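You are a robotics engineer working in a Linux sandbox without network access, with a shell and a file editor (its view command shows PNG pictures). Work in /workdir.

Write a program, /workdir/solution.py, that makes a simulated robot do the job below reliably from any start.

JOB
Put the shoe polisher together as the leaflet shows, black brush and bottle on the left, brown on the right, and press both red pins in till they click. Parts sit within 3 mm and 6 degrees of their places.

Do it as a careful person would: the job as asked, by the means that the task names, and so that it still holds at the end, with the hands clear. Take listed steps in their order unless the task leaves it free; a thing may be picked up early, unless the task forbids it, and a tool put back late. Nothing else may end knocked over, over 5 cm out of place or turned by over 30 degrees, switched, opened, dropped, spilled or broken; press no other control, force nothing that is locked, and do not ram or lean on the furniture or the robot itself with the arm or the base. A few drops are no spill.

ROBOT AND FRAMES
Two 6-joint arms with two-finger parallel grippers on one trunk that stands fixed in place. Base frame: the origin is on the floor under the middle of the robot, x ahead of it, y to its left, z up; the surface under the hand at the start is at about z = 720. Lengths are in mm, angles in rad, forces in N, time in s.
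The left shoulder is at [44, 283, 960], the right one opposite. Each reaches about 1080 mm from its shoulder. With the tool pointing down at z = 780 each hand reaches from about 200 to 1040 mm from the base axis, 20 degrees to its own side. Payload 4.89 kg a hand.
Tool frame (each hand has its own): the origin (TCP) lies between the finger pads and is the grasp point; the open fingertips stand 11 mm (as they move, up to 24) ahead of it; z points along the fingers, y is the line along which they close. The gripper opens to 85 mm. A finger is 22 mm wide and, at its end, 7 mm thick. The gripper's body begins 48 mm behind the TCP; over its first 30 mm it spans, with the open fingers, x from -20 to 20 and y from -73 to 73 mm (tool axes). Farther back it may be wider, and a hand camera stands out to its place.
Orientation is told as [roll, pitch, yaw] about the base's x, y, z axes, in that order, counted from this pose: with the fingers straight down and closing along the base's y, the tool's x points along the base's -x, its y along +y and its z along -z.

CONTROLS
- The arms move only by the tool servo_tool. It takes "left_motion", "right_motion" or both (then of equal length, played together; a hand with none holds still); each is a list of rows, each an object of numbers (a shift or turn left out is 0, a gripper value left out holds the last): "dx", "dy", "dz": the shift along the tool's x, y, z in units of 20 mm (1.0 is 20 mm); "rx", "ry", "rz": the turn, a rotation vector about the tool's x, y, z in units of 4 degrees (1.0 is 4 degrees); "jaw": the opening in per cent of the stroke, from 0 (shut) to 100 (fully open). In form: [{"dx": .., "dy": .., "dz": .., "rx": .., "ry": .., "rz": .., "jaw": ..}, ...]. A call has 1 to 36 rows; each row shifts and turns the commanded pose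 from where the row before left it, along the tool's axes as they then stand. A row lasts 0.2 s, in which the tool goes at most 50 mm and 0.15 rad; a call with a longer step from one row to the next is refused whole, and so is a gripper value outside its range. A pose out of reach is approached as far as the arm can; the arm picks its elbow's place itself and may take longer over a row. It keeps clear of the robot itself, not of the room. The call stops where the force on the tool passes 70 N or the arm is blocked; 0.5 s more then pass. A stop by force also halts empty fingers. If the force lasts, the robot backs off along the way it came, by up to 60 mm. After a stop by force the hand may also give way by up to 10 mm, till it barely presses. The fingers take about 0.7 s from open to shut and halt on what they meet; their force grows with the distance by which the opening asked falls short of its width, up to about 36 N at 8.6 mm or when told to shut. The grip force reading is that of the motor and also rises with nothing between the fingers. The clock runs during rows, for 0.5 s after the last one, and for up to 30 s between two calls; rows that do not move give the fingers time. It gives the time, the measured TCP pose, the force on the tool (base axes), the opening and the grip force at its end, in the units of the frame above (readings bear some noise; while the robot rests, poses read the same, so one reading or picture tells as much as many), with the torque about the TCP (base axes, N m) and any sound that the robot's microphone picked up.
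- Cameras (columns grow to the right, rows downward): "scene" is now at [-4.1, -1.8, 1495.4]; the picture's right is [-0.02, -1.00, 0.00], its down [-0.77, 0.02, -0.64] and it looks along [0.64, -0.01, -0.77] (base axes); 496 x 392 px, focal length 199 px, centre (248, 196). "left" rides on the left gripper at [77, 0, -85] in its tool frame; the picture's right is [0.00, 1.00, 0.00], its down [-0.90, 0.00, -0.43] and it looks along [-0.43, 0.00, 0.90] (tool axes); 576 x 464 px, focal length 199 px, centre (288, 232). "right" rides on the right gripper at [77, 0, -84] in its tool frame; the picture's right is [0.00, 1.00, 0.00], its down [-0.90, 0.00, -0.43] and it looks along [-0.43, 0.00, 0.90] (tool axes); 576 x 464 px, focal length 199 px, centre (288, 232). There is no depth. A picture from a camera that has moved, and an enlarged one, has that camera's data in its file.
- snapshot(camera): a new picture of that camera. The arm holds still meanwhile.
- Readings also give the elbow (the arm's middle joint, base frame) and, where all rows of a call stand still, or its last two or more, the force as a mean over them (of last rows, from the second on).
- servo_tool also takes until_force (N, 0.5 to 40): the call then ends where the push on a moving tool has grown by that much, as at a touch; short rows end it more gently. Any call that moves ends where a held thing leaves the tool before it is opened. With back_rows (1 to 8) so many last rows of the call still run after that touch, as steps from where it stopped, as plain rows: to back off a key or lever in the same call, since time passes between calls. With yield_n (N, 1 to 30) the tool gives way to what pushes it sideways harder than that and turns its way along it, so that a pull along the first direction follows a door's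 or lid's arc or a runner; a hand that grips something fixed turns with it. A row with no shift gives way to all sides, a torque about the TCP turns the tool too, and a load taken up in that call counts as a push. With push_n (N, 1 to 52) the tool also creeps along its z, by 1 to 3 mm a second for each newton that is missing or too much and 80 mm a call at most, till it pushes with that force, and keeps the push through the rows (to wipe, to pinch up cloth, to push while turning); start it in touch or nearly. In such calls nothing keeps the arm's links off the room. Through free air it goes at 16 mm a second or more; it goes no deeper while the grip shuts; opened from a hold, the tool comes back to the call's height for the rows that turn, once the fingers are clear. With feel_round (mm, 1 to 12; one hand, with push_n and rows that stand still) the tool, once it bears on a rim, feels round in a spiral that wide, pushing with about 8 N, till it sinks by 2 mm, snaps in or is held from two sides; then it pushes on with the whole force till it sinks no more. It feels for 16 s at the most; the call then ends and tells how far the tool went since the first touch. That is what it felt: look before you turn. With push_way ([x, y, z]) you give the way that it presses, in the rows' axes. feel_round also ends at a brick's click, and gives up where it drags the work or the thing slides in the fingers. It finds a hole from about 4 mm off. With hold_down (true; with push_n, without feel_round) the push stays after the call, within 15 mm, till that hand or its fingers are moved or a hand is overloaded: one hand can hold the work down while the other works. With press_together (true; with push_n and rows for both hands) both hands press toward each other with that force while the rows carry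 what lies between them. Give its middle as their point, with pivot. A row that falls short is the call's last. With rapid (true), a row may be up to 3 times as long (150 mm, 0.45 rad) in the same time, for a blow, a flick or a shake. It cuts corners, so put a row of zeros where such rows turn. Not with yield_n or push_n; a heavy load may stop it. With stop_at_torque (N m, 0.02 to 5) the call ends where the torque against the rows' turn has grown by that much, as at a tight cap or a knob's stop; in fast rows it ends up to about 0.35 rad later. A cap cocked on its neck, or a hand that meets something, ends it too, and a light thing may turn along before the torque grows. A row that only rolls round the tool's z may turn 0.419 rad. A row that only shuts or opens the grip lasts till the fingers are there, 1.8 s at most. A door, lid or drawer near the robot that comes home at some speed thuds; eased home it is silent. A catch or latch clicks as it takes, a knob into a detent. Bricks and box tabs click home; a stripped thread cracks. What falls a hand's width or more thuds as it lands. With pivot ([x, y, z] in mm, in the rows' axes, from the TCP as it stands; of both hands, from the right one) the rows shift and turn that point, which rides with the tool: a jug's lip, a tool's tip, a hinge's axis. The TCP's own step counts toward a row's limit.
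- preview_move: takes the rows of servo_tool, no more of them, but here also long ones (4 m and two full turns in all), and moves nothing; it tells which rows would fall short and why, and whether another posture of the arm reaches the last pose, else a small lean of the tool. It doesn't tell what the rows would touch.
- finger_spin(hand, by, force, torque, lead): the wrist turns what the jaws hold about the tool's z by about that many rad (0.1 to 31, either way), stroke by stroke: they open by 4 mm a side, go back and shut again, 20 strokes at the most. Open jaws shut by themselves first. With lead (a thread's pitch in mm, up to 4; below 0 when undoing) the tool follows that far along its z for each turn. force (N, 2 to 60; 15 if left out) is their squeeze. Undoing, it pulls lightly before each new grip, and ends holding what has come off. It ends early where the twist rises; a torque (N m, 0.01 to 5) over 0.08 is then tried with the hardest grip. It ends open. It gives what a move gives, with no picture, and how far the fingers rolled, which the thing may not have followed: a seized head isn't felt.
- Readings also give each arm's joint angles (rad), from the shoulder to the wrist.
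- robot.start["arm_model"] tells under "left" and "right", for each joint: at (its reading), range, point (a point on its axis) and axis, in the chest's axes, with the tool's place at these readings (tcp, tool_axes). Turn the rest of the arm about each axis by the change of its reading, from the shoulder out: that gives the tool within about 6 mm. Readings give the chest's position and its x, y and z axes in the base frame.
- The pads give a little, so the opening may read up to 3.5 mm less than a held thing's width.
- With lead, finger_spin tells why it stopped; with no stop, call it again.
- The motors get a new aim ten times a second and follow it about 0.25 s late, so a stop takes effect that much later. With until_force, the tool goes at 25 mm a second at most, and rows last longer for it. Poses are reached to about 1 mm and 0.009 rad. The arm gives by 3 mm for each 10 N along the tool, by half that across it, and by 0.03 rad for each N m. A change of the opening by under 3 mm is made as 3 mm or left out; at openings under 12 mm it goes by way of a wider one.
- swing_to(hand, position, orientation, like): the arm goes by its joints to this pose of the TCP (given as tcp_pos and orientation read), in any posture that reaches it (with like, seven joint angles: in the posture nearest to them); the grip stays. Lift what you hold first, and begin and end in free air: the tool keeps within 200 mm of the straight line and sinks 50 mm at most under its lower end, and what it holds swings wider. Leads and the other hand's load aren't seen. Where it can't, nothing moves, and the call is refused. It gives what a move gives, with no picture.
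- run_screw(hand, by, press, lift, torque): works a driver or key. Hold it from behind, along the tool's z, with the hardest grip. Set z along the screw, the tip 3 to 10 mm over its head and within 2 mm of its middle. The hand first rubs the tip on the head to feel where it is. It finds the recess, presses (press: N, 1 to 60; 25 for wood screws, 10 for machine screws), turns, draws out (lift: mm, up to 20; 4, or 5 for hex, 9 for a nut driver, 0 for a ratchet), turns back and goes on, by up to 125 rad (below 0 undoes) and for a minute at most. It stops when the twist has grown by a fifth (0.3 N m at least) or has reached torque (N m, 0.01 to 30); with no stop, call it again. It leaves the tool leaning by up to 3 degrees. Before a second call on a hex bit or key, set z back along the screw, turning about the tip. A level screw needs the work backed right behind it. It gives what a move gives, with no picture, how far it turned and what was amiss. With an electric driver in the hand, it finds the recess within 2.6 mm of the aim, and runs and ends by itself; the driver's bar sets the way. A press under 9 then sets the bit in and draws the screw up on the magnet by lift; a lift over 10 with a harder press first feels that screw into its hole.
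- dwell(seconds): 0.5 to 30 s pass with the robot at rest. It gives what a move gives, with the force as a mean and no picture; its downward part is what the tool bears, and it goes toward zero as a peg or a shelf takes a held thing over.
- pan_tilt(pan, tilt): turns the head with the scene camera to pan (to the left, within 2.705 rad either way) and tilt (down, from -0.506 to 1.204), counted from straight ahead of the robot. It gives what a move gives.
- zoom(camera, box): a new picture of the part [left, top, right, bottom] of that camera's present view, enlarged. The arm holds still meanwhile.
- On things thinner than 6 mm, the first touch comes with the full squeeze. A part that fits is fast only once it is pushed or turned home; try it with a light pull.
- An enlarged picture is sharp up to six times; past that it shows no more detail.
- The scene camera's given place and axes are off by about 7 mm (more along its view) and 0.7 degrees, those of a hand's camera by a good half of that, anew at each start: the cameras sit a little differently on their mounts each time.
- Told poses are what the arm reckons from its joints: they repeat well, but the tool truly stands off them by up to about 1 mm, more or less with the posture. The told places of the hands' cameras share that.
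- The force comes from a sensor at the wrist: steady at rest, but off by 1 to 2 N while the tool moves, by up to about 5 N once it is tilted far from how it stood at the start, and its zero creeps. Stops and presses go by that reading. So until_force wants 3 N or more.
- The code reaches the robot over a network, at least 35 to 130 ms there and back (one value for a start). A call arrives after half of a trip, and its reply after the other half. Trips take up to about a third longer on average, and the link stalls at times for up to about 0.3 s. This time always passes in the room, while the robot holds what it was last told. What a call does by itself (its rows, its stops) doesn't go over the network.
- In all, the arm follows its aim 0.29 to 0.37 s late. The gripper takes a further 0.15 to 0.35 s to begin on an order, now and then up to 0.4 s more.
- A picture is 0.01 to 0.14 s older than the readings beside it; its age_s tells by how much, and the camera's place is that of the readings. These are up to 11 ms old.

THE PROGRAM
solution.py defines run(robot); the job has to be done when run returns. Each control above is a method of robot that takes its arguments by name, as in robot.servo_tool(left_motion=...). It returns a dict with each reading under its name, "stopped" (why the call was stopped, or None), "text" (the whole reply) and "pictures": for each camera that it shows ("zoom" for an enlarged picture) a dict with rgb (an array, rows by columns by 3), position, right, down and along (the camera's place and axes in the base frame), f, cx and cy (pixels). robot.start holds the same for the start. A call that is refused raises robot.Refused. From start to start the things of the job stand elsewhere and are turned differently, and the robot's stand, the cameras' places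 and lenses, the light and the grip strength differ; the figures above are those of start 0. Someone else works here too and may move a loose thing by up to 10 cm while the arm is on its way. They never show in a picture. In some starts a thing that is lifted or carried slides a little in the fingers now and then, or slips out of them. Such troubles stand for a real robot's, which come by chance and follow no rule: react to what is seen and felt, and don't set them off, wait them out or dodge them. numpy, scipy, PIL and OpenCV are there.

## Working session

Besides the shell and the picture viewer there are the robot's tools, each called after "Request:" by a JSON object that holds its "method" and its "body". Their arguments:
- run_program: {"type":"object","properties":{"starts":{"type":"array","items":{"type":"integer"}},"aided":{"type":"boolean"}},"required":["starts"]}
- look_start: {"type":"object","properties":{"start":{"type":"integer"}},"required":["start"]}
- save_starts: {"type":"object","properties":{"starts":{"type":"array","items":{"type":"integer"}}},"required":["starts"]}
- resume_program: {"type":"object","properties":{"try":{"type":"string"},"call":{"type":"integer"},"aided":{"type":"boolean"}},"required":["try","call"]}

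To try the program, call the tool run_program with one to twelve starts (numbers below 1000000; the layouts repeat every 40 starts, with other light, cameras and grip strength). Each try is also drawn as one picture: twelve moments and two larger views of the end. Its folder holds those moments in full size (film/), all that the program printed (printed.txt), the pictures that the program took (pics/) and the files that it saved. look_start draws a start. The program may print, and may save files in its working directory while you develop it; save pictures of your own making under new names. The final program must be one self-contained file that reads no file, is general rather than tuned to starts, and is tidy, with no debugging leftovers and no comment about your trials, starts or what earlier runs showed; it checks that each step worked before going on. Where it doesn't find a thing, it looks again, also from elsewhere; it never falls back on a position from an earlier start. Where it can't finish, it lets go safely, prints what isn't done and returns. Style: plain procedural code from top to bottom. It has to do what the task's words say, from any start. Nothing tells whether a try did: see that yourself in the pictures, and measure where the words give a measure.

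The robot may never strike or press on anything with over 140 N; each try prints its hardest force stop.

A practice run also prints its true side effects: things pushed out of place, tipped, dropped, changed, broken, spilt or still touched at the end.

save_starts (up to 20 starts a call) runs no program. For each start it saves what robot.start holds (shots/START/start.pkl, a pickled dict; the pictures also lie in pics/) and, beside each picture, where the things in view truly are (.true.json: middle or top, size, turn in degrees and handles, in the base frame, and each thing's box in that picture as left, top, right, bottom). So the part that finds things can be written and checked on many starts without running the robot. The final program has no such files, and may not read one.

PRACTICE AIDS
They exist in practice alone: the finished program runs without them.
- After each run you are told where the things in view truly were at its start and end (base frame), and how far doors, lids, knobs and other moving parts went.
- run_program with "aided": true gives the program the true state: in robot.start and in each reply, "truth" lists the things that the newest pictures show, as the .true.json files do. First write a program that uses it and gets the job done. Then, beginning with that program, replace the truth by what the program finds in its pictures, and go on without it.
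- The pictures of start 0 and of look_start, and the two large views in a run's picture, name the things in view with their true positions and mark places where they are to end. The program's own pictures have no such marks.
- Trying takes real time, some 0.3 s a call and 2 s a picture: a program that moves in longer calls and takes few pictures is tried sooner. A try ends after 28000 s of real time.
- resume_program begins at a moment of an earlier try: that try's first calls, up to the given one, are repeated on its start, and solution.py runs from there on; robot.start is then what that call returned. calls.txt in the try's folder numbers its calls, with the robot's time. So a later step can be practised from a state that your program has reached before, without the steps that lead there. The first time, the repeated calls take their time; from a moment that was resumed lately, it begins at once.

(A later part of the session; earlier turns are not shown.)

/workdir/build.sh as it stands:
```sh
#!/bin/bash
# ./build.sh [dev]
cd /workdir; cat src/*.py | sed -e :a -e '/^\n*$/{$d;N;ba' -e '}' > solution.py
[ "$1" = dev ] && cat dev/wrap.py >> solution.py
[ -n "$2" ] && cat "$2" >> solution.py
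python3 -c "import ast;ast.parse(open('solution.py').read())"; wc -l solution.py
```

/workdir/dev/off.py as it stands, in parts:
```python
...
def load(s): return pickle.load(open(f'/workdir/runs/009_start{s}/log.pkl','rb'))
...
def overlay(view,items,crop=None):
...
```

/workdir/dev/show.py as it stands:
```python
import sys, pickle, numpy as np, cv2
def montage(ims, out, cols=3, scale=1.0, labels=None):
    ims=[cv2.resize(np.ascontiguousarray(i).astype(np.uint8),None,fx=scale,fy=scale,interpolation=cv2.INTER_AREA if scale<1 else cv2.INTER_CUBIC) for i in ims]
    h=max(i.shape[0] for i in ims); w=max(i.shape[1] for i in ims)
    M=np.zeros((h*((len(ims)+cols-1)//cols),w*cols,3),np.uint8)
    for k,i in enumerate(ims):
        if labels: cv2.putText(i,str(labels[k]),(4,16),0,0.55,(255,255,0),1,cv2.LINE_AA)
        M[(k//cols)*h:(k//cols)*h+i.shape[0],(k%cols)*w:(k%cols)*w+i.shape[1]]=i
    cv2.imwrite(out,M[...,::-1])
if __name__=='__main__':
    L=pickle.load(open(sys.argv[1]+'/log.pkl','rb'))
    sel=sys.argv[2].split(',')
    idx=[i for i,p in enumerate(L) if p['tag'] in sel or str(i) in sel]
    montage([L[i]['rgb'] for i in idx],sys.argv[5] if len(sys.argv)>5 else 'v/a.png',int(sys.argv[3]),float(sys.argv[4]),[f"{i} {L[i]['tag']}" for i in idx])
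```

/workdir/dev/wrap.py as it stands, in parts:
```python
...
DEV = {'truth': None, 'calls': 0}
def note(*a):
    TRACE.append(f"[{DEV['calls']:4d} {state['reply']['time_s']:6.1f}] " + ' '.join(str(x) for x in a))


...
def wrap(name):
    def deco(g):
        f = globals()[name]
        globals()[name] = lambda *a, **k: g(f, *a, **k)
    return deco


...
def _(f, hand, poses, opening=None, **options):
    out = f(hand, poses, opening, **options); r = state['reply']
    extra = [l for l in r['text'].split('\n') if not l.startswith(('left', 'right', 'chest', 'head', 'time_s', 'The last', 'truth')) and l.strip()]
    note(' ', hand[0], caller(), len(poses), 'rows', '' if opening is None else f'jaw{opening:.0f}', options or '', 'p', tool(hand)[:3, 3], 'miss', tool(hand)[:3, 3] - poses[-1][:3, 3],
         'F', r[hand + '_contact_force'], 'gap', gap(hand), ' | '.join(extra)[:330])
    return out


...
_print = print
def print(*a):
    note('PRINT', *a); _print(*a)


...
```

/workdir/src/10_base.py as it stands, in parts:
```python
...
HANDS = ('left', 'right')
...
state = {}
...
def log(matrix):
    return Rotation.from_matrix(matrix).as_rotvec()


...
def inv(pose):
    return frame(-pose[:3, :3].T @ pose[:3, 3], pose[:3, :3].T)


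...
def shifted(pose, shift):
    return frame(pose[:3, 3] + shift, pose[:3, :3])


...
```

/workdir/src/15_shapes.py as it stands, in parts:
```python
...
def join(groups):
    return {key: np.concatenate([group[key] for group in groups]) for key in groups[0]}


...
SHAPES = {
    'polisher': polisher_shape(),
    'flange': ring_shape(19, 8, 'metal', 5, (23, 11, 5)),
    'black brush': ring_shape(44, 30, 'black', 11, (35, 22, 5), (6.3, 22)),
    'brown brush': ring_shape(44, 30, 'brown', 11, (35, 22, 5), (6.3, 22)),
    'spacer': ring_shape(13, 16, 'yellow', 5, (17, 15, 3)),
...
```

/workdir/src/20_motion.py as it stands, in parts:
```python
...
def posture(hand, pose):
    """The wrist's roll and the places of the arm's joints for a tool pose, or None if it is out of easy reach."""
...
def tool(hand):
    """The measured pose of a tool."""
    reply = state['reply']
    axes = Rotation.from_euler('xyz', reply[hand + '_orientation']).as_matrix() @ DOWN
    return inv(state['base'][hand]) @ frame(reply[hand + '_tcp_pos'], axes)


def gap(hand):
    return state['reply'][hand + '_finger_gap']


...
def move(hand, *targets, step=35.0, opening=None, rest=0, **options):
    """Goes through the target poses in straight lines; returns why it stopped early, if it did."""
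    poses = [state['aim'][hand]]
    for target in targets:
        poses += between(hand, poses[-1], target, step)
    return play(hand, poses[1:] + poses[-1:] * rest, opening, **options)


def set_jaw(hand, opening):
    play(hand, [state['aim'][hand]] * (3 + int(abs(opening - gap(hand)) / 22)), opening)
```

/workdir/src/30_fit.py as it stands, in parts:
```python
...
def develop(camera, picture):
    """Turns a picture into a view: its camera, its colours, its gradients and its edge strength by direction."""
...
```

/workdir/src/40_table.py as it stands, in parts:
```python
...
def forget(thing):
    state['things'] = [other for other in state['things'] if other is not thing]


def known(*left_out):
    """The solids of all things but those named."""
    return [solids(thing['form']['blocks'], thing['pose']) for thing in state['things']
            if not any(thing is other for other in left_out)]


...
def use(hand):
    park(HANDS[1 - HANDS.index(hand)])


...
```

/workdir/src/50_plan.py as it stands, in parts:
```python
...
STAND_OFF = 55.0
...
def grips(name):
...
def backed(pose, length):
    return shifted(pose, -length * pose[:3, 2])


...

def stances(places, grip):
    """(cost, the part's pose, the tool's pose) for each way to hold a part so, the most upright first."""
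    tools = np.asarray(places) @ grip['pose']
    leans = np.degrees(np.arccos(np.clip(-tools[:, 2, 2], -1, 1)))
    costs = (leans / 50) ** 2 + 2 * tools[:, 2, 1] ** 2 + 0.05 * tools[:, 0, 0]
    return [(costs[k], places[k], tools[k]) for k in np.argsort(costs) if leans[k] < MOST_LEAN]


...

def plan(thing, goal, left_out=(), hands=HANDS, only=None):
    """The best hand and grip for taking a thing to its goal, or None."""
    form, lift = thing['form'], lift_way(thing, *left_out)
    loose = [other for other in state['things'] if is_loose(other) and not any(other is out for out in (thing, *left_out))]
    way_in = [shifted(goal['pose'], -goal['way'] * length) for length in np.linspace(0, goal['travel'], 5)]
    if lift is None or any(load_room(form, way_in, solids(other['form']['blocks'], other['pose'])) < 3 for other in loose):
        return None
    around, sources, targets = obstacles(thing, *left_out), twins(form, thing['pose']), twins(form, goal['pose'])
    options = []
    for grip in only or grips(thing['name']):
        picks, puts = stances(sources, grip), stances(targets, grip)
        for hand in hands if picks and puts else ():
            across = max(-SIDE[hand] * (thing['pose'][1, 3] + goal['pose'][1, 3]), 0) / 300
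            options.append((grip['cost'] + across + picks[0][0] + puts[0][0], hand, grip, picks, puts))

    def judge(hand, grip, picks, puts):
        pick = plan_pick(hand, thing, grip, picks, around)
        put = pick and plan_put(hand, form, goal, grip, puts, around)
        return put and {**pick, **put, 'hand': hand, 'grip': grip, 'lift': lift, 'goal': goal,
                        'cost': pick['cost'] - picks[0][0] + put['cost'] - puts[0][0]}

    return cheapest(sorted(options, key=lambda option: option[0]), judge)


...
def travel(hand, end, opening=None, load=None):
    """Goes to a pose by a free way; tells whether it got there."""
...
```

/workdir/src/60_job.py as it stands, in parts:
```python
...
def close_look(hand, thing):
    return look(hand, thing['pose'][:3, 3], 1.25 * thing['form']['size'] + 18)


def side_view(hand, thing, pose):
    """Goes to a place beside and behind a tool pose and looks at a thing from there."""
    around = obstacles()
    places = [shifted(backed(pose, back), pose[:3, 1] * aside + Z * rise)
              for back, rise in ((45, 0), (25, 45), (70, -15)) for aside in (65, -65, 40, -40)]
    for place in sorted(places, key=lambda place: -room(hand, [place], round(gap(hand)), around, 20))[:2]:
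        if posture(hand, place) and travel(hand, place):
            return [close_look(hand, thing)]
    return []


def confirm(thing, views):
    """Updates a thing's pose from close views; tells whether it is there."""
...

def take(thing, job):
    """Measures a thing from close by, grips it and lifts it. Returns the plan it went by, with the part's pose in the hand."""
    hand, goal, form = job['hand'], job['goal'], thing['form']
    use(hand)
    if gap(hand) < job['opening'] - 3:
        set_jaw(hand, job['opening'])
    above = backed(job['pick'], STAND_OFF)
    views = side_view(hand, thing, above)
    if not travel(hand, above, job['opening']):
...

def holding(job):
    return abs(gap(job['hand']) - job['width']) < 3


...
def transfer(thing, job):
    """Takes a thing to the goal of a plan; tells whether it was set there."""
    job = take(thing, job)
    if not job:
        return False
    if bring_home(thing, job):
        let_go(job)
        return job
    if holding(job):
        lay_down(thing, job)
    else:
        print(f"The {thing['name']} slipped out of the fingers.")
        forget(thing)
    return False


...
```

```bash
cd /workdir; cut -c1-260 runs/011_start2/trace.txt | grep -v ' look ' | head -120
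```

```text
[   1    3.6]   l travel<park<find_polisher 14 rows   p [-300.6  600.1  370.1] miss [-0.6  0.1 -0.9] F [0.2, 0.7, 0.2] gap 85.0 
[   2    7.1]   r travel<park<find_polisher 14 rows   p [-299.9 -600.   371.8] miss [0.1 0.  0.8] F [0.1, -0.2, -0.2] gap 85.0 
[   6   12.3]   l travel<tour<survey 16 rows jaw85  p [ -0.2 342.6 267.2] miss [-0.3 -0.5 -0.3] F [-0.4, 2.0, 0.4] gap 85.0 
[   9   16.4]   l travel<tour<survey 16 rows jaw85  p [ 47.8 299.9 264.2] miss [ 0.4 -0.2 -0.4] F [-0.1, 0.3, 0.4] gap 85.0 
[  12   19.1]   l travel<tour<survey 9 rows jaw85  p [-139.8  169.3  212.3] miss [ 0.2 -0.8 -0.4] F [0.9, -0.8, -0.7] gap 85.0 
[  15   22.2]   l travel<tour<survey 11 rows jaw85  p [151.4 110.7 256.2] miss [-0.5  0.6 -0. ] F [1.0, -0.6, -1.2] gap 85.0 
[  18   26.4]   l travel<tour<survey 16 rows jaw85  p [-20.5 166.8 217.1] miss [-0.4 -0.1 -0.4] F [1.3, -0.5, -0.3] gap 85.0 
[  22   35.3]   l travel<tour<survey 37 rows jaw85  p [-47.4 111.3 174.4] miss [-0.4  0.1 -0.2] F [0.4, 0.7, 0.1] gap 85.0 
[  25   41.4]   l travel<park<use 24 rows   p [-299.1  671.2  371.6] miss [ 0.3  0.7 -0.3] F [0.2, 0.5, -0.1] gap 85.0 
[  26   45.0]   r travel<tour<survey 15 rows jaw85  p [   1.7 -343.2  267.6] miss [ 0.8  0.4 -0.3] F [1.3, 1.1, -0.1] gap 85.0 
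[  29   49.1]   r travel<tour<survey 16 rows jaw85  p [  47.6 -301.2  264.9] miss [ 0.6 -0.3 -0.2] F [1.3, -0.1, -0.8] gap 85.0 
[  32   51.8]   r travel<tour<survey 9 rows jaw85  p [-140.6 -170.5  213.3] miss [-0.1  0.4  0.3] F [1.7, -0.6, -0.6] gap 85.0 
[  35   54.9]   r travel<tour<survey 11 rows jaw85  p [ 151.8 -110.7  256.5] miss [ 0.4  0.2 -0.1] F [0.5, 0.9, -0.3] gap 85.0 
[  38   59.0]   r travel<tour<survey 16 rows jaw85  p [ -20.2 -166.3  217.7] miss [ 0.7  0.  -0.2] F [0.8, -0.2, -0.8] gap 85.0 
[  42   67.9]   r travel<tour<survey 37 rows jaw85  p [ -45.8 -110.2  175. ] miss [ 0.4  0.6 -0.1] F [0.5, 0.2, 0.3] gap 85.0 
[  45   74.0]   r travel<park<head_views 24 rows   p [-298.1 -530.1  369.5] miss [ 1.4  0.4 -0.7] F [0.5, 0.4, 0.5] gap 85.0 
[  49   74.0] FOUND 20.9s missing {'stand': 2}
[  49   74.0]       leaflet [294.6 144.1 128.1] [-87.  -5.  50.] 
[  49   74.0]       leaflet [ 345.6 -345.7  124. ] [-84.  -1.  54.] 
[  49   74.0]       guard [119.3 243.1  60.5] [ -2.  -0. 100.] (truth-est [-0.3 -0.1 -0.5] tilt 2)
[  49   74.0]       guard [ 119.4 -243.3   60.3] [ -1.  -0. 100.] (truth-est [-0.4  0.3 -0.3] tilt 2)
[  49   74.0]       buff [ 95.2 402.1  41.6] [ -0. 100.   0.] (truth-est [-0.2 -0.1  0.4] tilt 90)
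[  49   74.0]       buff [  95.3 -402.4   41.5] [  -0. -100.    1.] (truth-est [-0.3  0.4  0.5] tilt 90)
[  49   74.0]       black brush [ 94.9 334.6  44.3] [   3. -100.   -6.] (truth-est [ 0.1  0.4 -1.3] tilt 90)
[  49   74.0]       brown brush [  94.4 -334.4   44.6] [  -4. -100.    7.] (truth-est [ 0.6 -0.6 -1.6] tilt 90)
[  49   74.0]       black bottle [-171.1  241.3   37. ] [ -0.  -1. 100.] (truth-est [ 0.1 -0.3  0. ] tilt 0)
[  49   74.0]       brown bottle [ -54.7 -229.5   37.5] [  0.   1. 100.] (truth-est [-0.3  0.5 -0.5] tilt 0)
[  49   74.0]       spacer [-14.7 390.5  12.2] [   3. -100.   -3.] (truth-est [-0.3 -0.5  0.8] tilt 90)
[  49   74.0]       spacer [ -14.7 -390.9   11.8] [  -2. -100.    6.] (truth-est [-0.3  0.9  1.2] tilt 90)
[  49   74.0]       pin [ -87.1 -319.3    6.1] [ 87. -49.  -5.] (truth-est [-0.2  0.4  0.3] tilt 90)
[  49   74.0]       pin [-104.8  410.     6.9] [-20.  98.  -7.] (truth-est [-0.2 -0.2 -0.6] tilt 90)
[  49   74.0]       flange [-15.1 290.1  18.1] [  -0. -100.   -0.] (truth-est [ 0.1 -0.1 -0.1] tilt 90)
[  49   74.0]       flange [-15.1 340.4  17.9] [   0. -100.   -0.] (truth-est [ 0.1 -0.4  0.1] tilt 90)
[  49   74.0]       flange [ -14.9 -290.4   18.1] [ -2. 100.  -1.] (truth-est [-0.1  0.4 -0.1] tilt 90)
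[  49   74.0]       flange [ -15.  -340.6   18.4] [  2. 100.  -3.] (truth-est [ 0.   0.6 -0.4] tilt 90)
[  49   74.0]       post [-95.  340.2  11.2] [  1.  -2. 100.] 
[  49   74.0]       post [ -94.9 -340.4   10.7] [ -0.   1. 100.] 
[  49   74.0] PLAN 0 0.4s ('flange', array([-15.1, 290.1,  18.1])) ('left', 'cost 0.6 lean 0/0 to', array([ 0., 78., 66.]), 'grip', array([ 0. ,  0. , 18.3]), 52.86, 48.86)
[  50   99.9]   l travel<side_view<take 17 rows   p [-80.8 289.5 135.1] miss [-0.6 -0.7 -1.3] F [-0.7, 0.5, 0.0] gap 85.0 
[  52  101.7]   l travel<take<transfer 5 rows jaw53  p [-15.8 289.7  90.7] miss [-0.7 -0.3 -0.7] F [-0.2, 1.4, -0.4] gap 53.2 
[  53  101.7] confirm flange [29, 30] True mark 0.80 [-14.6 290.3  17.3] moved [ 0.5  0.3 -0.8] axis [   0. -100.   -1.] (truth-est [-0.4 -0.3  0.7] tilt 90)
[  53  101.7] PLAN 1 0.6s ('flange', array([-14.6, 290.3,  17.3])) ('left', 'cost 0.7 lean 0/0 to', array([ 0., 78., 66.]), 'grip', array([ 0. ,  0. , 18.3]), 52.86, 48.86)
[  54  108.8]   l travel<side_view<take 28 rows   p [-79.7 289.5 135. ] miss [-0.  -0.1 -0.6] F [-0.4, 0.9, -0.1] gap 53.2 
[  56  110.5]   l travel<take<transfer 5 rows jaw53  p [-15.1 289.9  90.4] miss [-0.5  0.  -0.2] F [-0.5, 0.9, 0.8] gap 53.2 
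[  57  110.5] confirm flange [31, 32] True mark 0.79 [-14.6 290.1  17.4] moved [ 0.1 -0.2  0. ] axis [  -1. -100.    1.] (truth-est [-0.4 -0.1  0.6] tilt 90)
[  57  110.5] PLAN 2 0.6s ('flange', array([-14.6, 290.1,  17.4])) ('left', 'cost 0.7 lean 1/0 to', array([ 0., 78., 66.]), 'grip', array([ 0. ,  0. , 20.3]), 52.86, 48.86)
[  58  117.6]   l travel<side_view<take 28 rows   p [-79.4 292.  137.1] miss [ 0.2 -0.2 -0.5] F [-0.1, 1.1, 0.3] gap 53.2 
[  60  119.4]   l travel<take<transfer 5 rows jaw53  p [-14.5 291.7  92.3] miss [ 0.   0.6 -0.4] F [-0.6, 0.4, -0.2] gap 53.2 
[  61  119.4] confirm flange [33, 34] True mark 0.79 [-14.6 290.2  17.5] moved [-0.1  0.1  0.2] axis [  -0. -100.   -1.] (truth-est [-0.4 -0.2  0.5] tilt 90)
[  62  120.4]   l take<transfer<fit_part 1 rows jaw53  p [-14.8 289.5  92.4] miss [-0.2  0.1 -0.4] F [-0.3, 0.1, -0.3] gap 53.2 
[  63  123.0]   l take<transfer<fit_part 8 rows  {'until_force': 6} p [-14.7 289.2  45.7] miss [-0.  -0.7 -0.1] F [-0.3, 1.4, 0.2] gap 53.2 
[  64  124.5]   l take<transfer<fit_part 4 rows  {'until_force': 6} p [-14.5 289.7  37.1] miss [ 0.1 -0.2 -0.7] F [-0.2, 0.6, 0.2] gap 53.2 
[  65  126.7]   l set_jaw<take<transfer 5 rows jaw0  p [-14.5 289.7  37.2] miss [ 0.1 -0.2 -0.5] F [-0.1, 0.7, -0.1] gap 36.8 
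[  66  128.6]   l take<transfer<fit_part 6 rows  {'until_force': 20} p [-14.5 289.6  67.6] miss [ 0.1 -0.3 -0. ] F [-0.4, 0.9, -0.4] gap 36.8 
[  67  128.6] held flange change [-0.5  0.5  0.2] [-0.3 -0.2 -0.2] (truth-est [-0.  -0.6  1.2] tilt 90)
[  68  135.6]   l travel<bring_home<transfer 31 rows   p [ -0.6 192.3  84.4] miss [-0.2  0.1 -1.5] F [-0.8, 1.6, 0.3] gap 36.8 
[  69  135.6] held flange change [ 0.2 -0.7  0.6] [ 0.5  0.8 -0.1] (truth-est [-0.1  0.3  2. ] tilt 89)
[  70  136.8]   l bring_home<transfer<fit_part 2 rows   p [  0.2 192.6  86.5] miss [-0.   0.1  0.1] F [0.3, 0.1, 0.1] gap 36.8 
[  71  143.5]   l push_home<bring_home<transfer 29 rows  {'until_force': 10.0} p [ 0.2 77.8 85.3] miss [-0.   3.3 -1.2] F [-0.7, 1.7, -6.1] gap 36.8 stopped in row 29 (left hand): the force on the tool changed by as much as was asked; the commanded pose now li
[  72  145.2]   l set_jaw<let_go<transfer 3 rows jaw49  p [ 0.2 77.8 85.3] miss [-0.   0.  -1.2] F [-0.7, 1.1, 0.2] gap 48.6 
[  73  146.4]   l let_go<transfer<fit_part 3 rows   p [  0.3  77.9 105.5] miss [ 0.1 -0.1 -0.3] F [-0.4, 1.0, -0.1] gap 48.6 
[  74  147.7]   l let_go<transfer<fit_part 3 rows   p [ -0.1  78.7 141. ] miss [-0.3  0.3  0.2] F [-0.1, 0.6, -0.1] gap 48.6 
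[  76  149.5]   l travel<side_view<fit_part 5 rows   p [ 64.9  78.6 185.3] miss [-0.3 -0.2 -0.5] F [-0.5, 0.9, 0.0] gap 48.6 
[  77  149.5] confirm flange [37, 38] True mark 0.71 [-0.4 78.1 65.2] moved [-0.3  1.   0.3] axis [ -1. 100.  -2.] (truth-est [ 0.4 -0.1  0.8] tilt 90)
[  77  149.5] PRINT flange 1 off by [0.9 1. ]
[  77  149.5] PLAN 3 0.3s ('flange', array([ -14.9, -290.4,   18.1])) ('right', 'cost 0.6 lean 1/0 to', array([  0., -78.,  66.]), 'grip', array([ 0. ,  0. , 18.3]), 52.86, 48.86)
[  78  155.2]   l travel<park<use 23 rows   p [-300.8  669.3  371.8] miss [-1.4 -1.2 -0.1] F [-0.3, 0.8, -0.7] gap 48.6 
[  79  158.8]   r travel<side_view<take 15 rows   p [ -80.7 -288.1  136.2] miss [-0.7  2.2 -0.3] F [0.2, 0.3, -0.3] gap 85.0 
[  81  160.6]   r travel<take<transfer 5 rows jaw53  p [ -15.5 -288.9   91.4] miss [-0.6  0.7 -0. ] F [0.2, 0.2, 0.9] gap 53.2 
[  82  160.6] confirm flange [39, 40] True mark 0.74 [ -15.  -290.6   17.7] moved [-0.  -0.1 -0.4] axis [  1. 100.  -1.] (truth-est [-0.   0.6  0.3] tilt 90)
[  82  160.6] PLAN 4 0.4s ('flange', array([ -15. , -290.6,   17.7])) ('right', 'cost 0.6 lean 0/0 to', array([  0., -78.,  66.]), 'grip', array([ 0. ,  0. , 18.3]), 52.86, 48.86)
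[  83  167.5]   r travel<side_view<take 28 rows   p [ -80.5 -288.2  135.7] miss [-0.5  0.5 -0.4] F [0.4, 0.8, 0.0] gap 53.2 
[  85  169.3]   r travel<take<transfer 5 rows jaw53  p [ -15.2 -289.8   90.1] miss [-0.3  0.3 -0.9] F [0.9, 0.8, -0.3] gap 53.2 
[  86  169.3] confirm flange [41, 42] True mark 0.82 [ -14.8 -289.5   17.9] moved [0.2 1.1 0.2] axis [ -0. 100.   1.] (truth-est [-0.2 -0.5  0.1] tilt 90)
[  86  169.3] PLAN 5 0.4s ('flange', array([ -14.8, -289.5,   17.9])) ('right', 'cost 0.6 lean 1/0 to', array([  0., -78.,  66.]), 'grip', array([ 0. ,  0. , 18.3]), 52.86, 48.86)
[  87  176.7]   r travel<side_view<take 31 rows   p [ -79.7 -290.3  135.6] miss [ 0.1  0.7 -0.6] F [0.3, 0.1, -0.3] gap 53.2 
[  89  178.5]   r travel<take<transfer 5 rows jaw53  p [ -14.3 -289.4   90.5] miss [ 0.4  0.9 -0.7] F [0.4, 0.2, 0.2] gap 53.2 
[  90  178.5] confirm flange [43, 44] True mark 0.76 [ -14.9 -290.4   18.2] moved [-0.2 -0.9  0.3] axis [  2. 100.  -1.] (truth-est [-0.1  0.4 -0.2] tilt 90)
[  90  178.5] PLAN 6 0.3s ('flange', array([ -14.9, -290.4,   18.2])) ('right', 'cost 0.6 lean 0/0 to', array([  0., -78.,  66.]), 'grip', array([ 0. ,  0. , 18.3]), 52.86, 48.86)
[  91  185.2]   r travel<side_view<take 28 rows   p [ -79.6 -288.5  134.8] miss [ 0.3  0.2 -1.8] F [0.8, 0.4, -0.2] gap 53.2 
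[  93  187.0]   r travel<take<transfer 5 rows jaw53  p [ -15.2 -289.9   91. ] miss [-0.3  0.1 -0.5] F [0.9, 0.4, -0.1] gap 53.2 
[  94  187.0] confirm flange [45, 46] True mark 0.81 [ -14.8 -289.3   17.5] moved [ 0.1  1.1 -0.7] axis [ -1. 100.   1.] (truth-est [-0.2 -0.7  0.5] tilt 90)
[  94  187.0] PLAN 7 0.4s ('flange', array([ -14.8, -289.3,   17.5])) ('right', 'cost 0.6 lean 0/0 to', array([  0., -78.,  66.]), 'grip', array([ 0. ,  0. , 18.3]), 52.86, 48.86)
[  95  194.5]   r travel<side_view<take 31 rows   p [ -79.9 -290.3  136.5] miss [-0.1  0.2  0.6] F [0.6, 0.2, -0.4] gap 53.2 
[  97  196.3]   r travel<take<transfer 5 rows jaw53  p [ -14.3 -289.4   91.6] miss [0.5 0.5 0.8] F [0.0, 0.9, 0.2] gap 53.2 
[  98  196.3] confirm flange [47, 48] True mark 0.77 [ -14.9 -290.5   17.7] moved [-0.1 -1.2  0.1] axis [  1. 100.  -1.] (truth-est [-0.1  0.5  0.3] tilt 90)
[  98  196.3] PLAN 8 0.4s ('flange', array([ -14.9, -290.5,   17.7])) ('right', 'cost 0.6 lean 0/0 to', array([  0., -78.,  66.]), 'grip', array([ 0. ,  0. , 18.3]), 52.86, 48.86)
[  99  203.1]   r travel<side_view<take 28 rows   p [ -79.6 -288.9  135.4] miss [ 0.3 -0.  -0.6] F [0.6, 0.1, -0.4] gap 53.2 
[ 101  204.9]   r travel<take<transfer 5 rows jaw53  p [ -14.3 -289.6   90.2] miss [ 0.6  0.5 -0.7] F [0.7, 0.5, -0.7] gap 53.2 
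[ 102  204.9] confirm flange [49, 50] True mark 0.80 [ -14.7 -289.3   17.5] moved [ 0.2  1.2 -0.2] axis [ -0. 100.   1.] (truth-est [-0.3 -0.7  0.5] tilt 90)
[ 102  204.9] PLAN 9 0.5s ('flange', array([ -14.7, -289.3,   17.5])) ('right', 'cost 0.6 lean 0/0 to', array([  0., -78.,  66.]), 'grip', array([ 0. ,  0. , 18.3]), 52.86, 48.86)
[ 103  212.4]   r travel<side_view<take 31 rows   p [ -79.4 -289.9  136. ] miss [0.3 0.3 0.2] F [1.1, 0.4, -0.1] gap 53.2 
[ 105  214.2]   r travel<take<transfer 5 rows jaw53  p [ -13.9 -289.8   90.5] miss [ 0.7 -0.  -0.3] F [-0.3, 0.3, 1.0] gap 53.2 
[ 106  214.2] confirm flange [51, 52] True mark 0.76 [ -15.1 -290.2   18.7] moved [-0.4 -0.9  1.2] axis [  1. 100.  -1.] (truth-est [ 0.1  0.2 -0.7] tilt 90)
[ 106  214.2] PLAN 10 0.3s ('flange', array([ -15.1, -290.2,   18.7])) ('right', 'cost 0.6 lean 1/0 to', array([  0., -78.,  66.]), 'grip', array([ 0. ,  0. , 18.3]), 52.86, 48.86)
[ 107  220.9]   r travel<side_view<take 28 rows   p [ -79.8 -287.9  137.9] miss [0.3 0.1 0.8] F [0.7, 0.2, -0.3] gap 53.2 
[ 109  222.7]   r travel<take<transfer 5 rows jaw53  p [ -14.4 -289.3   92.1] miss [0.7 0.1 0.1] F [-0.3, 0.7, 0.2] gap 53.2 
[ 110  222.7] confirm flange [53, 54] True mark 0.80 [ -14.8 -289.5   17.8] moved [ 0.3  0.7 -0.9] axis [ -1. 100.   0.] (truth-est [-0.2 -0.5  0.2] tilt 90)
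[ 110  222.7] PLAN 11 0.4s ('flange', array([ -14.8, -289.5,   17.8])) ('right', 'cost 0.6 lean 0/0 to', array([  0., -78.,  66.]), 'grip', array([ 0. ,  0. , 18.3]), 52.86, 48.86)
[ 111  230.2]   r travel<side_view<take 31 rows   p [ -79.7 -290.6  137.4] miss [ 0.2 -0.1  1.2] F [0.1, 0.7, -0.7] gap 53.2 
[ 113  232.0]   r travel<take<transfer 5 rows jaw53  p [ -14.1 -289.5   92. ] miss [0.7 0.4 0.9] F [0.7, 0.9, -1.0] gap 53.2 
[ 114  232.0] confirm flange [55, 56] True mark 0.77 [ -14.9 -290.4   18.6] moved [-0.1 -0.9  0.7] axis [  1. 100.  -2.] (truth-est [-0.1  0.4 -0.6] tilt 90)
[ 114  232.0] PLAN 12 0.3s ('flange', array([ -14.9, -290.4,   18.6])) ('right', 'cost 0.6 lean 1/0 to', array([  0., -78.,  66.]), 'grip', array([ 0. ,  0. , 18.3]), 52.86, 48.86)
[ 115  238.7]   r travel<side_view<take 28 rows   p [ -79.3 -287.9  136.2] miss [ 0.6  0.  -0.7] F [1.0, 0.3, -0.1] gap 53.2 
[ 117  240.5]   r travel<take<transfer 5 rows jaw53  p [ -14.4 -289.5   91.2] miss [ 0.5 -0.1 -0.6] F [1.2, 0.1, -0.9] gap 53.2 
[ 118  240.5] confirm flange [57, 58] True mark 0.81 [ -15.  -289.5   18. ] moved [-0.1  0.9 -0.6] axis [ -1. 100.   1.] (truth-est [-0.  -0.5  0. ] tilt 90)
[ 118  240.5] PLAN 13 0.3s ('flange', array([ -15. , -289.5,   18. ])) ('right', 'cost 0.6 lean 0/0 to', array([  0., -78.,  66.]), 'grip', array([ 0. ,  0. , 18.3]), 52.86, 48.86)
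[ 119  247.9]   r travel<side_view<take 31 rows   p [ -79.4 -290.5  135.9] miss [ 0.6 -0.  -0.4] F [0.4, 0.8, -0.1] gap 53.2 
[ 121  249.7]   r travel<take<transfer 5 rows jaw53  p [ -14.5 -290.1   91.7] miss [ 0.5 -0.2  0.4] F [1.1, 1.0, 0.2] gap 53.2 
[ 122  249.7] confirm flange [59, 60] True mark 0.75 [ -14.7 -290.2   18.3] moved [ 0.2 -0.7  0.3] axis [  2. 100.   1.] (truth-est [-0.3  0.2 -0.3] tilt 90)
[ 122  249.7] PLAN 14 0.4s ('flange', array([ -14.7, -290.2,   18.3])) ('right', 'cost 0.6 lean 0/0 to', array([  0., -78.,  66.]), 'grip', array([ 0. ,  0. , 18.3]), 52.86, 48.86)
[ 123  256.5]   r travel<side_view<take 28 rows   p [ -79.3 -289.8  135.8] miss [ 0.5 -0.2 -0.8] F [-0.1, 0.9, 0.0] gap 53.2 
[ 125  258.2]   r travel<take<transfer 5 rows jaw53  p [ -14.7 -290.8   90.9] miss [ 0.  -0.1 -0.7] F [0.9, 0.4, 0.3] gap 53.2 
[ 126  258.2] confirm flange [61, 62] True mark 0.81 [ -14.8 -289.3   17.2] moved [-0.   0.9 -1.1] axis [ -0. 100.   1.] (truth-est [-0.2 -0.7  0.8] tilt 90)
[ 127  262.5]   r travel<park<_run_code 17 rows   p [-299.8 -530.4  369.6] miss [-0.3  0.1 -0.6] F [0.4, 0.4, -1.2] gap 53.2 
[ 127  262.5] PRINT Not done: the flange on the right is not fitted.
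[ 127  262.5] PRINT Not done: the black brush on the left is not fitted.
[ 127  262.5] PRINT Not done: the brown brush on the right is not fitted.
[ 127  262.5] PRINT Not done: the spacer on the left is not fitted.
[ 127  262.5] PRINT Not done: the spacer on the right is not fitted.
```

```bash
cd /workdir; cat >> dev/off.py <<'E'
def openrun(run):
    global RUN
    RUN=pickle.load(open(glob.glob(f'/workdir/runs/{run}*/log.pkl')[0],'rb')); return RUN
def restore(s):
    state.update({k:(dict(v) if isinstance(v,dict) else v) for k,v in s.items() if k!='things'}); state['cradles']=list(s['cradles'])
    state['things']=[dict(t,form=SHAPES[t['name']],tried=list(t['tried'])) for t in s['things']]
def view_at(i):
    p=RUN['pics'][i]; v=develop(p['hand'],p); v['screens']=p['screens']; v['index']=i; return v
def drawn(i,after=None,names=None):
    """Picture i with the things as known at picture `after`."""
    pics=RUN['pics']; after=i+1 if after is None else after
    restore(pics[after]['state'] if after<len(pics) else RUN['end']); v=view_at(i)
    return overlay(v,[(t['form'],t['pose'],known(t)) for t in state['things'] if not names or t['name'] in names])
def thing_near(name,p): return min((t for t in state['things'] if t['name']==name),key=lambda t:np.linalg.norm(t['pose'][:3,3]-p))
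E
cat > dev/v.py <<'E'
"""v.py RUN cols scale i[:after] ... -> v/a.png (prefix r for raw)"""
exec(open('/workdir/dev/off.py').read())
openrun(sys.argv[1]); ims=[]
for a in sys.argv[4:]:
    if a[0]=='r': ims.append(RUN['pics'][int(a[1:])]['rgb'])
    else: ims.append(drawn(*map(int,a.split(':'))))
montage(ims,'/workdir/v/a.png',int(sys.argv[2]),float(sys.argv[3]),sys.argv[4:])
E
OMP_NUM_THREADS=1 python3 dev/v.py 011 3 0.9 33:35 34:35 r35 r36 37:39 38:39
```

```text
(no output)
```

View /workdir/v/a.png

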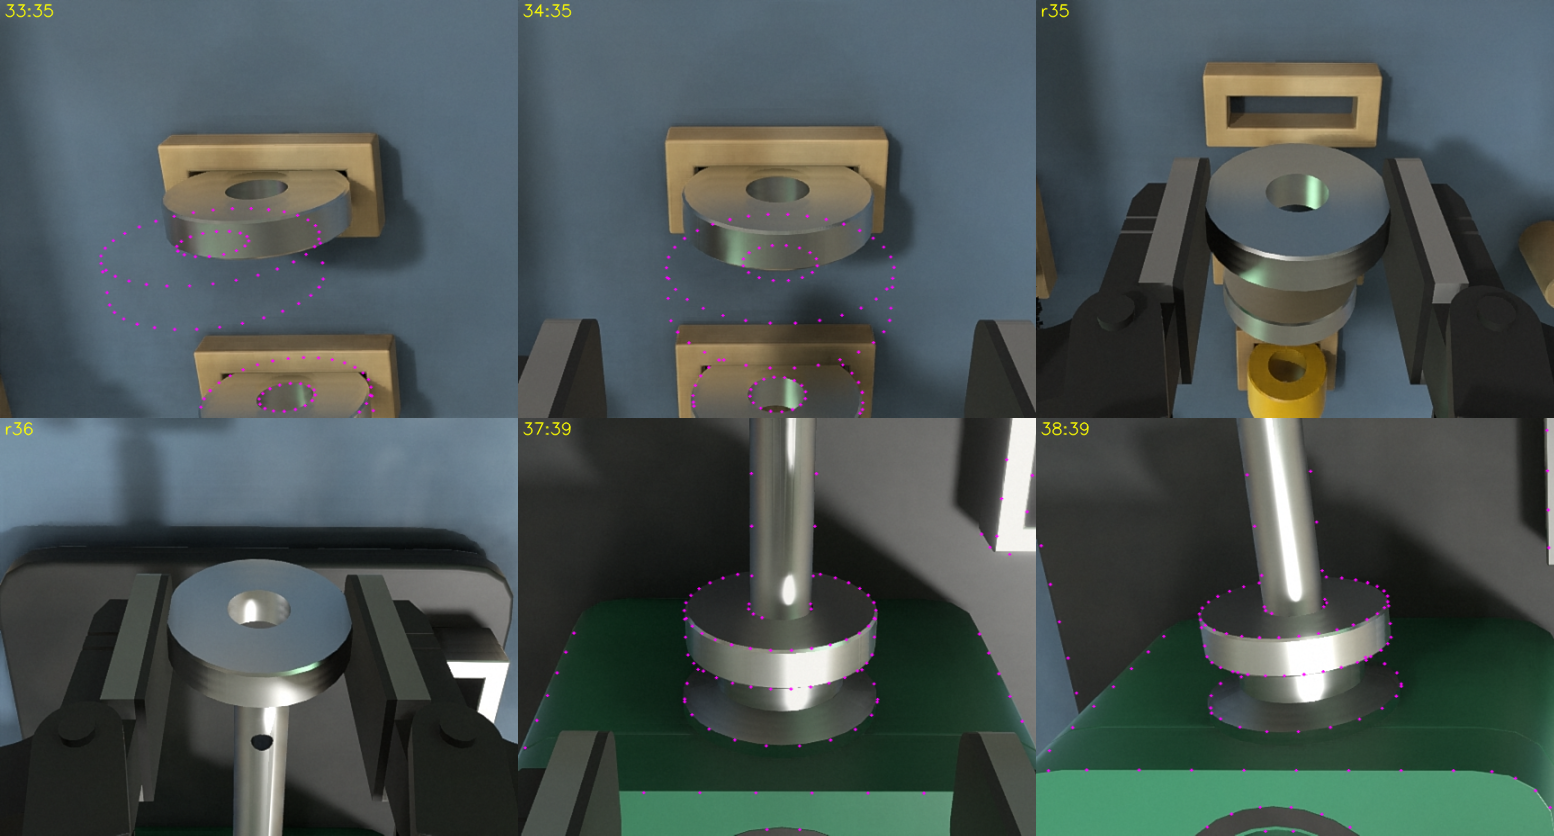

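```bash
cd /workdir; python3 - <<'E'
p='src/50_plan.py'; s=open(p).read()
s=s.replace('''def stances(places, grip):
    """(cost, the part's pose, the tool's pose) for each way to hold a part so, the most upright first."""
    tools = np.asarray(places) @ grip['pose']
    leans = np.degrees(np.arccos(np.clip(-tools[:, 2, 2], -1, 1)))
    costs = (leans / 50) ** 2 + 2 * tools[:, 2, 1] ** 2 + 0.05 * tools[:, 0, 0]
''','''def stances(places, grip, like=None):
    """(cost, the part's pose, the tool's pose) for each way to hold a part so, the most upright first."""
    tools = np.asarray(places) @ grip['pose']
    leans = np.degrees(np.arccos(np.clip(-tools[:, 2, 2], -1, 1)))
    costs = (leans / 50) ** 2 + 2 * tools[:, 2, 1] ** 2 + 0.05 * (tools[:, 0, 0] - tools[:, 1, 0] * np.sign(tools[:, 1, 3]))
    if like is not None:
        costs += 0.5 * np.linalg.norm(tools[:, :3, :3] - like[:3, :3], axis=(1, 2))
''')
s=s.replace("def plan(thing, goal, left_out=(), hands=HANDS, only=None):","def plan(thing, goal, left_out=(), hands=HANDS, like=None):")
s=s.replace('''    """The best hand and grip for taking a thing to its goal, or None."""''','''    """The best hand and grip for taking a thing to its goal, or None; a pick near the pose `like` is preferred."""''')
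s=s.replace("for grip in only or grips(thing['name']):\n        picks, puts = stances(sources, grip), stances(targets, grip)","for grip in grips(thing['name']):\n        picks, puts = stances(sources, grip, like), stances(targets, grip)")
open(p,'w').write(s)
p='src/60_job.py'; s=open(p).read()
a=s.index("def take(thing, job):"); b=s.index("def holding(job):")
s=s[:a]+'''def approach(thing, job):
    """Goes over a thing and measures it from close by. Returns the plan as it then is, or None."""
    hand = job['hand']
    use(hand)
    views = side_view(hand, thing, backed(job['pick'], STAND_OFF), job['opening'])
    for _ in range(3):
        above = backed(job['pick'], STAND_OFF)
        if not travel(hand, above, job['opening']):
            thing['tried'].append((hand, job['pick']))
            return None
        views = views[-1:] + [close_look(hand, thing)]
        if not confirm(thing, views):
            forget(thing)
            return None
        job = plan(thing, job['goal'], hands=[hand], like=above)
        if not job:
            return None
        change = inv(above) @ backed(job['pick'], STAND_OFF)
        if np.linalg.norm(change[:3, 3]) < 25 and np.linalg.norm(log(change[:3, :3])) < 0.3:
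            return job
    return None


def take(thing, job):
    """Grips a thing and lifts it; notes in the plan how it sits in the hand, and tells whether it does."""
    hand, pick, width = job['hand'], job['pick'], job['grip']['width']
    thing['tried'].append((hand, pick))
    move(hand, backed(pick, 35), opening=job['opening'], rest=3 * (abs(gap(hand) - job['opening']) > 3))
    blocked = move(hand, backed(pick, 8), step=6, until_force=6) or move(hand, pick, step=2.5, until_force=6)
    if np.linalg.norm(tool(hand)[:3, 3] - pick[:3, 3]) < 3 or not blocked:
        set_jaw(hand, 0)
        if abs(gap(hand) - width + 0.5) < 3.2:
            job['held'] = inv(tool(hand)) @ job['from']
            job['held'][1, 3] = inv(job['grip']['pose'])[1, 3]
            job['width'] = gap(hand)
            snagged = move(hand, shifted(state['aim'][hand], 30 * job['lift']), step=5, until_force=20)
            if not snagged and holding(job):
                thing['tried'].pop()
                return True
            move(hand, pick, step=4, until_force=6)
        set_jaw(hand, job['opening'])
    move(hand, backed(state['aim'][hand], STAND_OFF))
    return False


'''+s[b:]
s=s.replace('''    job = take(thing, job)
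    if not job:
        return False''','''    job = approach(thing, job)
    if not job or not take(thing, job):
        return False''')
s=s.replace("def side_view(hand, thing, pose):","def side_view(hand, thing, pose, opening=None):")
s=s.replace("if posture(hand, place) and travel(hand, place):","if posture(hand, place) and travel(hand, place, opening):")
open(p,'w').write(s)
p='dev/wrap.py'; s=open(p).read()
s=s.replace("""' | '.join(extra)[:330])""","""' | '.join(extra).replace('the force on the tool changed by as much as was asked; the commanded pose now lies on the row', 'F').replace("'s line, as far as the tool got", '')[:400])""")
s=s.replace("options or '',","' '.join(f'{k[:5]}={v}' for k, v in options.items() if k != 'push_way'),")
s=s.replace("def print(*a):\n    note('PRINT', *a); _print(*a)","def print(*a):\n    note('PRINT', *a)\n    if DEV.setdefault('printed', []).append(1) or len(DEV['printed']) < 5: _print(*a)")
open(p,'w').write(s)
E
./build.sh dev
cat > dev/tr.sh <<'E'
#!/bin/bash
# tr.sh RUN [all] : compact trace
f=$(ls -d /workdir/runs/$1*/ | head -1)trace.txt
if [ "$2" = all ]; then awk -v a=$3 -v b=$4 '{n=substr($0,2,4)+0; if(n>=a&&n<=b) print}' $f | sed 's/  */ /g; s/array//g' | cut -c1-${5:-230}
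else grep -E 'PLAN|PRINT|confirm |held |FOUND|stopped|Error|File|sound|slip|left the' $f | sed 's/  */ /g; s/array//g' | cut -c1-${2:-190}; fi
E
chmod +x dev/tr.sh
```

```text
1676 solution.py
```

Request:
{"method": "run_program", "body": {"starts": [2], "aided": true}}

```text
start 2: the program ran to its end; ended at 342 s after 173 calls; force stops 0; side effects: none; picture: runs/012_start2/film.png
truly, at the start (base frame, mm): metal flange middle [685.0, 220.0, 747.0], turned 0.0 degrees; black brush wheel middle [795.0, 265.0, 772.0], turned 0.0 degrees; yellow spacer middle [685.0, 320.0, 742.0], turned 180.0 degrees; felt buff middle [795.0, 332.0, 771.0], turned 0.0 degrees; metal flange middle [685.0, 270.0, 747.0], turned 0.0 degrees; green splash guard middle [819.0, 173.0, 789.0], turned -90.0 degrees; black cream bottle middle [529.0, 171.0, 766.0], turned 147.0 degrees; metal flange middle [685.0, -360.0, 747.0], turned 0.0 degrees; brown brush wheel middle [795.0, -405.0, 772.0], turned 0.0 degrees; yellow spacer middle [685.0, -460.0, 742.0], turned 180.0 degrees; felt buff middle [795.0, -472.0, 771.0], turned 0.0 degrees; metal flange middle [685.0, -410.0, 747.0], turned 0.0 degrees; green splash guard middle [819.0, -313.0, 789.0], turned -90.0 degrees; brown cream bottle middle [645.0, -299.0, 766.0], turned -48.0 degrees; red locking pin middle [597.0, 330.0, 736.0], turned -81.0 degrees; red locking pin middle [604.0, -384.0, 736.0], turned 151.0 degrees
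truly, at the end (base frame, mm): metal flange middle [700.0, 8.0, 795.0], turned -1.0 degrees; black brush wheel middle [700.0, 27.0, 795.0], turned 179.0 degrees; yellow spacer middle [700.0, 50.0, 795.0], turned -180.0 degrees; felt buff middle [795.0, 332.0, 771.0], turned 0.0 degrees; metal flange middle [685.0, 270.0, 747.0], turned 0.0 degrees; green splash guard middle [819.0, 173.0, 789.0], turned -90.0 degrees; black cream bottle middle [529.0, 171.0, 766.0], turned 147.0 degrees; metal flange middle [700.0, -173.0, 795.0], turned 180.0 degrees; brown brush wheel middle [700.0, -249.0, 794.0], turned 173.0 degrees; yellow spacer middle [685.0, -460.0, 742.0], turned 180.0 degrees; felt buff middle [795.0, -472.0, 771.0], turned 0.0 degrees; metal flange middle [685.0, -410.0, 747.0], turned 0.0 degrees; green splash guard middle [819.0, -313.0, 789.0], turned -90.0 degrees; brown cream bottle middle [544.0, -312.0, 766.0], turned -54.0 degrees; red locking pin middle [597.0, 330.0, 736.0], turned -81.0 degrees; red locking pin middle [604.0, -384.0, 736.0], turned 151.0 degrees
flange 1 off by [0.8 1.2]
flange -1 off by [24.5  1.2]
black brush 1 not confirmed
brown brush -1 off by [82.1  3.8]
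```

```bash
cd /workdir; dev/tr.sh 012 | grep -v 'Not done' | tail -n +2
```

```text
[ 49 74.6] PLAN 0 0.5s ('flange', ([-15.1, 290. , 17.9])) ('left', 'cost 0.5 lean 0/0 to', ([ 0., 78., 66.]), 'grip', ([ 0. , 0. , 18.3]), 52.86, 48.86)
[ 53 104.5] confirm flange [29, 30] True mark 0.78 [-14.8 289.7 17.6] moved [ 0.3 -0.3 -0.3] axis [ -1. -100. 1.] (truth-est [-0.2 0.3 0.4] tilt 90)
[ 59 112.9] held flange change [-0.5 -0.1 0.3] [0.1 0. 0. ] (truth-est [-0.2 0.7 0.8] tilt 90)
[ 61 114.8] held flange change [0. 0. 0.] [0. 0. 0.] (truth-est [-0.4 0.2 0.7] tilt 91)
[ 63 122.7] l push_home<bring_home<transfer 29 rows until=10.0 p [ 0. 77.1 83.6] miss [-0.1 3.6 -1.6] F [0.4, 2.5, -2.5] gap 36.8 stopped in row 29 (left hand): F's line, as far along as the
[ 69 128.9] confirm flange [33, 34] True mark 0.69 [-0.1 77.9 65.2] moved [0. 0.9 0.5] axis [ 1. -100. 2.] (truth-est [0.1 0.1 0.8] tilt 90)
[ 69 128.9] PRINT flange 1 off by [0.8 1.2]
[ 69 128.9] PLAN 1 0.4s ('flange', ([ -15.1, -290.4, 17.9])) ('right', 'cost 0.5 lean 1/0 to', ([ 0., -78., 66.]), 'grip', ([ 0. , 0. , 18.3]), 52.86, 48.86)
[ 74 140.2] confirm flange [35, 36] True mark 0.82 [ -14.7 -289.3 17.5] moved [ 0.4 1.2 -0.4] axis [ 0. -100. -1.] (truth-est [-0.3 -0.7 0.5] tilt 90)
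[ 80 148.9] held flange change [-0.5 0.1 0.4] [ 0. -0. -0.1] (truth-est [-0.2 -1.1 0.7] tilt 90)
[ 82 151.7] held flange change [0. 0. 0.] [0. 0. 0.] (truth-est [-1.2 -1. 1.3] tilt 90)
[ 84 158.3] r push_home<bring_home<transfer 30 rows until=10.0 p [ 0.9 -101.8 83.1] miss [ 0.3 -26.2 -1.1] F [1.5, 2.3, -7.1] gap 36.8 stopped in row 24 (right hand): F's line, as far along 
[ 90 164.5] confirm flange [39, 40] True mark 0.65 [ 0.6 -102.5 65.1] moved [-0.2 -1.8 -0. ] axis [ -1. 100. 2.] (truth-est [-0.6 -0.5 0.9] tilt 90)
[ 90 164.5] PRINT flange -1 off by [24.5 1.2]
[ 90 164.5] PLAN 2 0.2s ('black brush', ([ 94.8, 335. , 44. ])) ('left', 'cost 0.9 lean 30/0 to', ([ 0., 97., 66.]), 'grip', ([ 0., 0., 45.]), 46, 37)
[ 95 174.6] confirm black brush [41, 42] True mark 0.75 [ 96.8 334.4 40.8] moved [ 2. -0.6 -3.1] axis [ -0. -100. 1.] (truth-est [-1.8 0.6 2.2] tilt 90)
[ 101 183.2] held black brush change [-1.8 0. 0.5] [ 0.1 -1.8 -0.1] (truth-est [-3.6 0.8 1.9] tilt 90)
[ 103 187.1] held black brush change [-1.1 0. 1.3] [ 0. -1.3 -0.7] (truth-est [-3.4 0.8 5.1] tilt 91)
[ 105 190.2] l push_home<bring_home<transfer 28 rows until=10.0 p [ -3. 193.7 112.9] miss [ -0.2 101.6 0.6] F [-0.2, 3.0, 0.1] gap 30.1 stopped in row 7 (left hand): F's line, as far along a
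[ 107 206.1] l push_home<bring_home<transfer 7 rows until=10.0 p [ 0.4 97.8 107.9] miss [-0.3 4.5 -0. ] F [-0.3, 3.6, -0.4] gap 30.1 stopped in row 7 (left hand): F's line, as far along as t
[ 113 212.1] confirm black brush [45, 46] False mark 0.38 [ 2.9 96.3 61.2] moved [0. 0. 0.] axis [ -0. -100. 3.] (truth-est [-2.9 0.7 4.8] tilt 90)
[ 113 212.1] PRINT black brush 1 not confirmed
[ 113 212.1] PLAN 3 0.4s ('brown bottle', ([ -54.8, -229.3, 37.5])) ('right', 'cost -0.1 lean 0/0 to', ([-155., -240., 37.]), 'grip', ([ 0. , 0. , 19.7]), 49.5, 45.5)
[ 118 222.8] confirm brown bottle [47, 48] True mark 0.83 [ -54. -228.6 37. ] moved [ 0.8 0.7 -0.5] axis [ -1. -0. 100.] (truth-est [-1. -0.4 -0. ] tilt 0)
[ 124 231.0] held brown bottle change [-0.8 0.8 0.3] [-0.3 0.4 -0.1] (truth-est [-1.3 -1.2 0.8] tilt 0)
[ 126 232.9] held brown bottle change [ 0.6 0.1 -0.2] [-0.1 -0.5 -0. ] (truth-est [-1.1 -1.3 0.8] tilt 0)
[ 128 236.2] r push_home<bring_home<transfer 7 rows until=5 p [-154.4 -241.8 56.1] miss [ 0.4 -0.7 2.8] F [0.2, 0.7, 0.8] gap 33.6 stopped in row 7 (right hand): F's line, as far along as th
[ 131 240.7] PLAN 4 0.0s ('brown brush', ([ 94.1, -334.2, 45.4])) ('right', 'cost 0.9 lean 30/0 to', ([ 0., -97., 66.]), 'grip', ([ 0., 0., 45.]), 46, 37)
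[ 135 245.6] confirm brown brush [51, 52] True mark 0.66 [ 93. -335.2 44.6] moved [-1.1 -1. -0.8] axis [ -0. -100. -1.] (truth-est [ 2. 0.2 -1.6] tilt 90)
[ 141 254.4] held brown brush change [-0.2 0.1 0.1] [-0.4 0. -0.2] (truth-est [ 1.7 0.4 -1. ] tilt 90)
[ 143 258.2] held brown brush change [-0.3 -0.1 1.1] [0.4 0.4 0.4] (truth-est [-0.4 0.7 -1.1] tilt 88)
[ 145 262.0] r push_home<bring_home<transfer 28 rows until=10.0 p [ 0.2 -179.6 112.5] miss [ 0.2 -87. 1. ] F [0.2, -1.7, 1.1] gap 30.1 stopped in row 10 (right hand): F's line, as far along 
[ 151 267.8] confirm brown brush [55, 56] True mark 0.62 [ 1.1 -179.1 64.5] moved [ 0. 0.9 -2. ] axis [ 0. -100. -7.] (truth-est [-1.1 0.1 0.5] tilt 94)
[ 151 267.8] PRINT brown brush -1 off by [82.1 3.8]
[ 151 267.8] PLAN 5 2.7s ('spacer', ([-14.5, 390.6, 12.3])) ('left', 'cost 1.1 lean 2/0 to', ([ 0., 120., 66.]), 'grip', ([-11. , 0. , 21.4]), 41.22, 37.22)
[ 156 280.8] confirm spacer [57, 58] True mark 0.96 [-14.8 390.3 12.4] moved [-0.3 -0.3 0.1] axis [ 2. -100. -3.] (truth-est [-0.2 -0.3 0.6] tilt 90)
[ 162 290.7] held spacer change [-1.3 -0.2 1.5] [ 0.1 -1. 0.2] (truth-est [-0.3 1.1 2.2] tilt 90)
[ 164 294.1] held spacer change [-0.1 0. -0.2] [ 0.1 -0.3 -0.6] (truth-est [0.2 1.5 1.4] tilt 89)
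[ 166 300.6] l push_home<bring_home<transfer 22 rows until=10.0 p [ 0.5 129.9 87. ] miss [ 0.1 3.8 -1.5] F [-1.2, 1.9, -1.3] gap 25.2 stopped in row 22 (left hand): F's line, as far along as
[ 172 306.6] confirm spacer [61, 62] True mark 0.91 [ -0.1 120.1 65.6] moved [-0.3 1.2 1. ] axis [ -0. -100. 2.] (truth-est [ 0.1 -0.1 0.4] tilt 90)
[ 172 306.6] PRINT spacer 1 off by [0.4 1.4]
[ 172 306.6] PLAN 6 62.7s None None
```

```bash
cd /workdir; OMP_NUM_THREADS=1 python3 dev/v.py 012 3 0.9 41:43 r42 r43 r44 45:47 46:47 r52 r53 56:57
```

```text
(no output)
```

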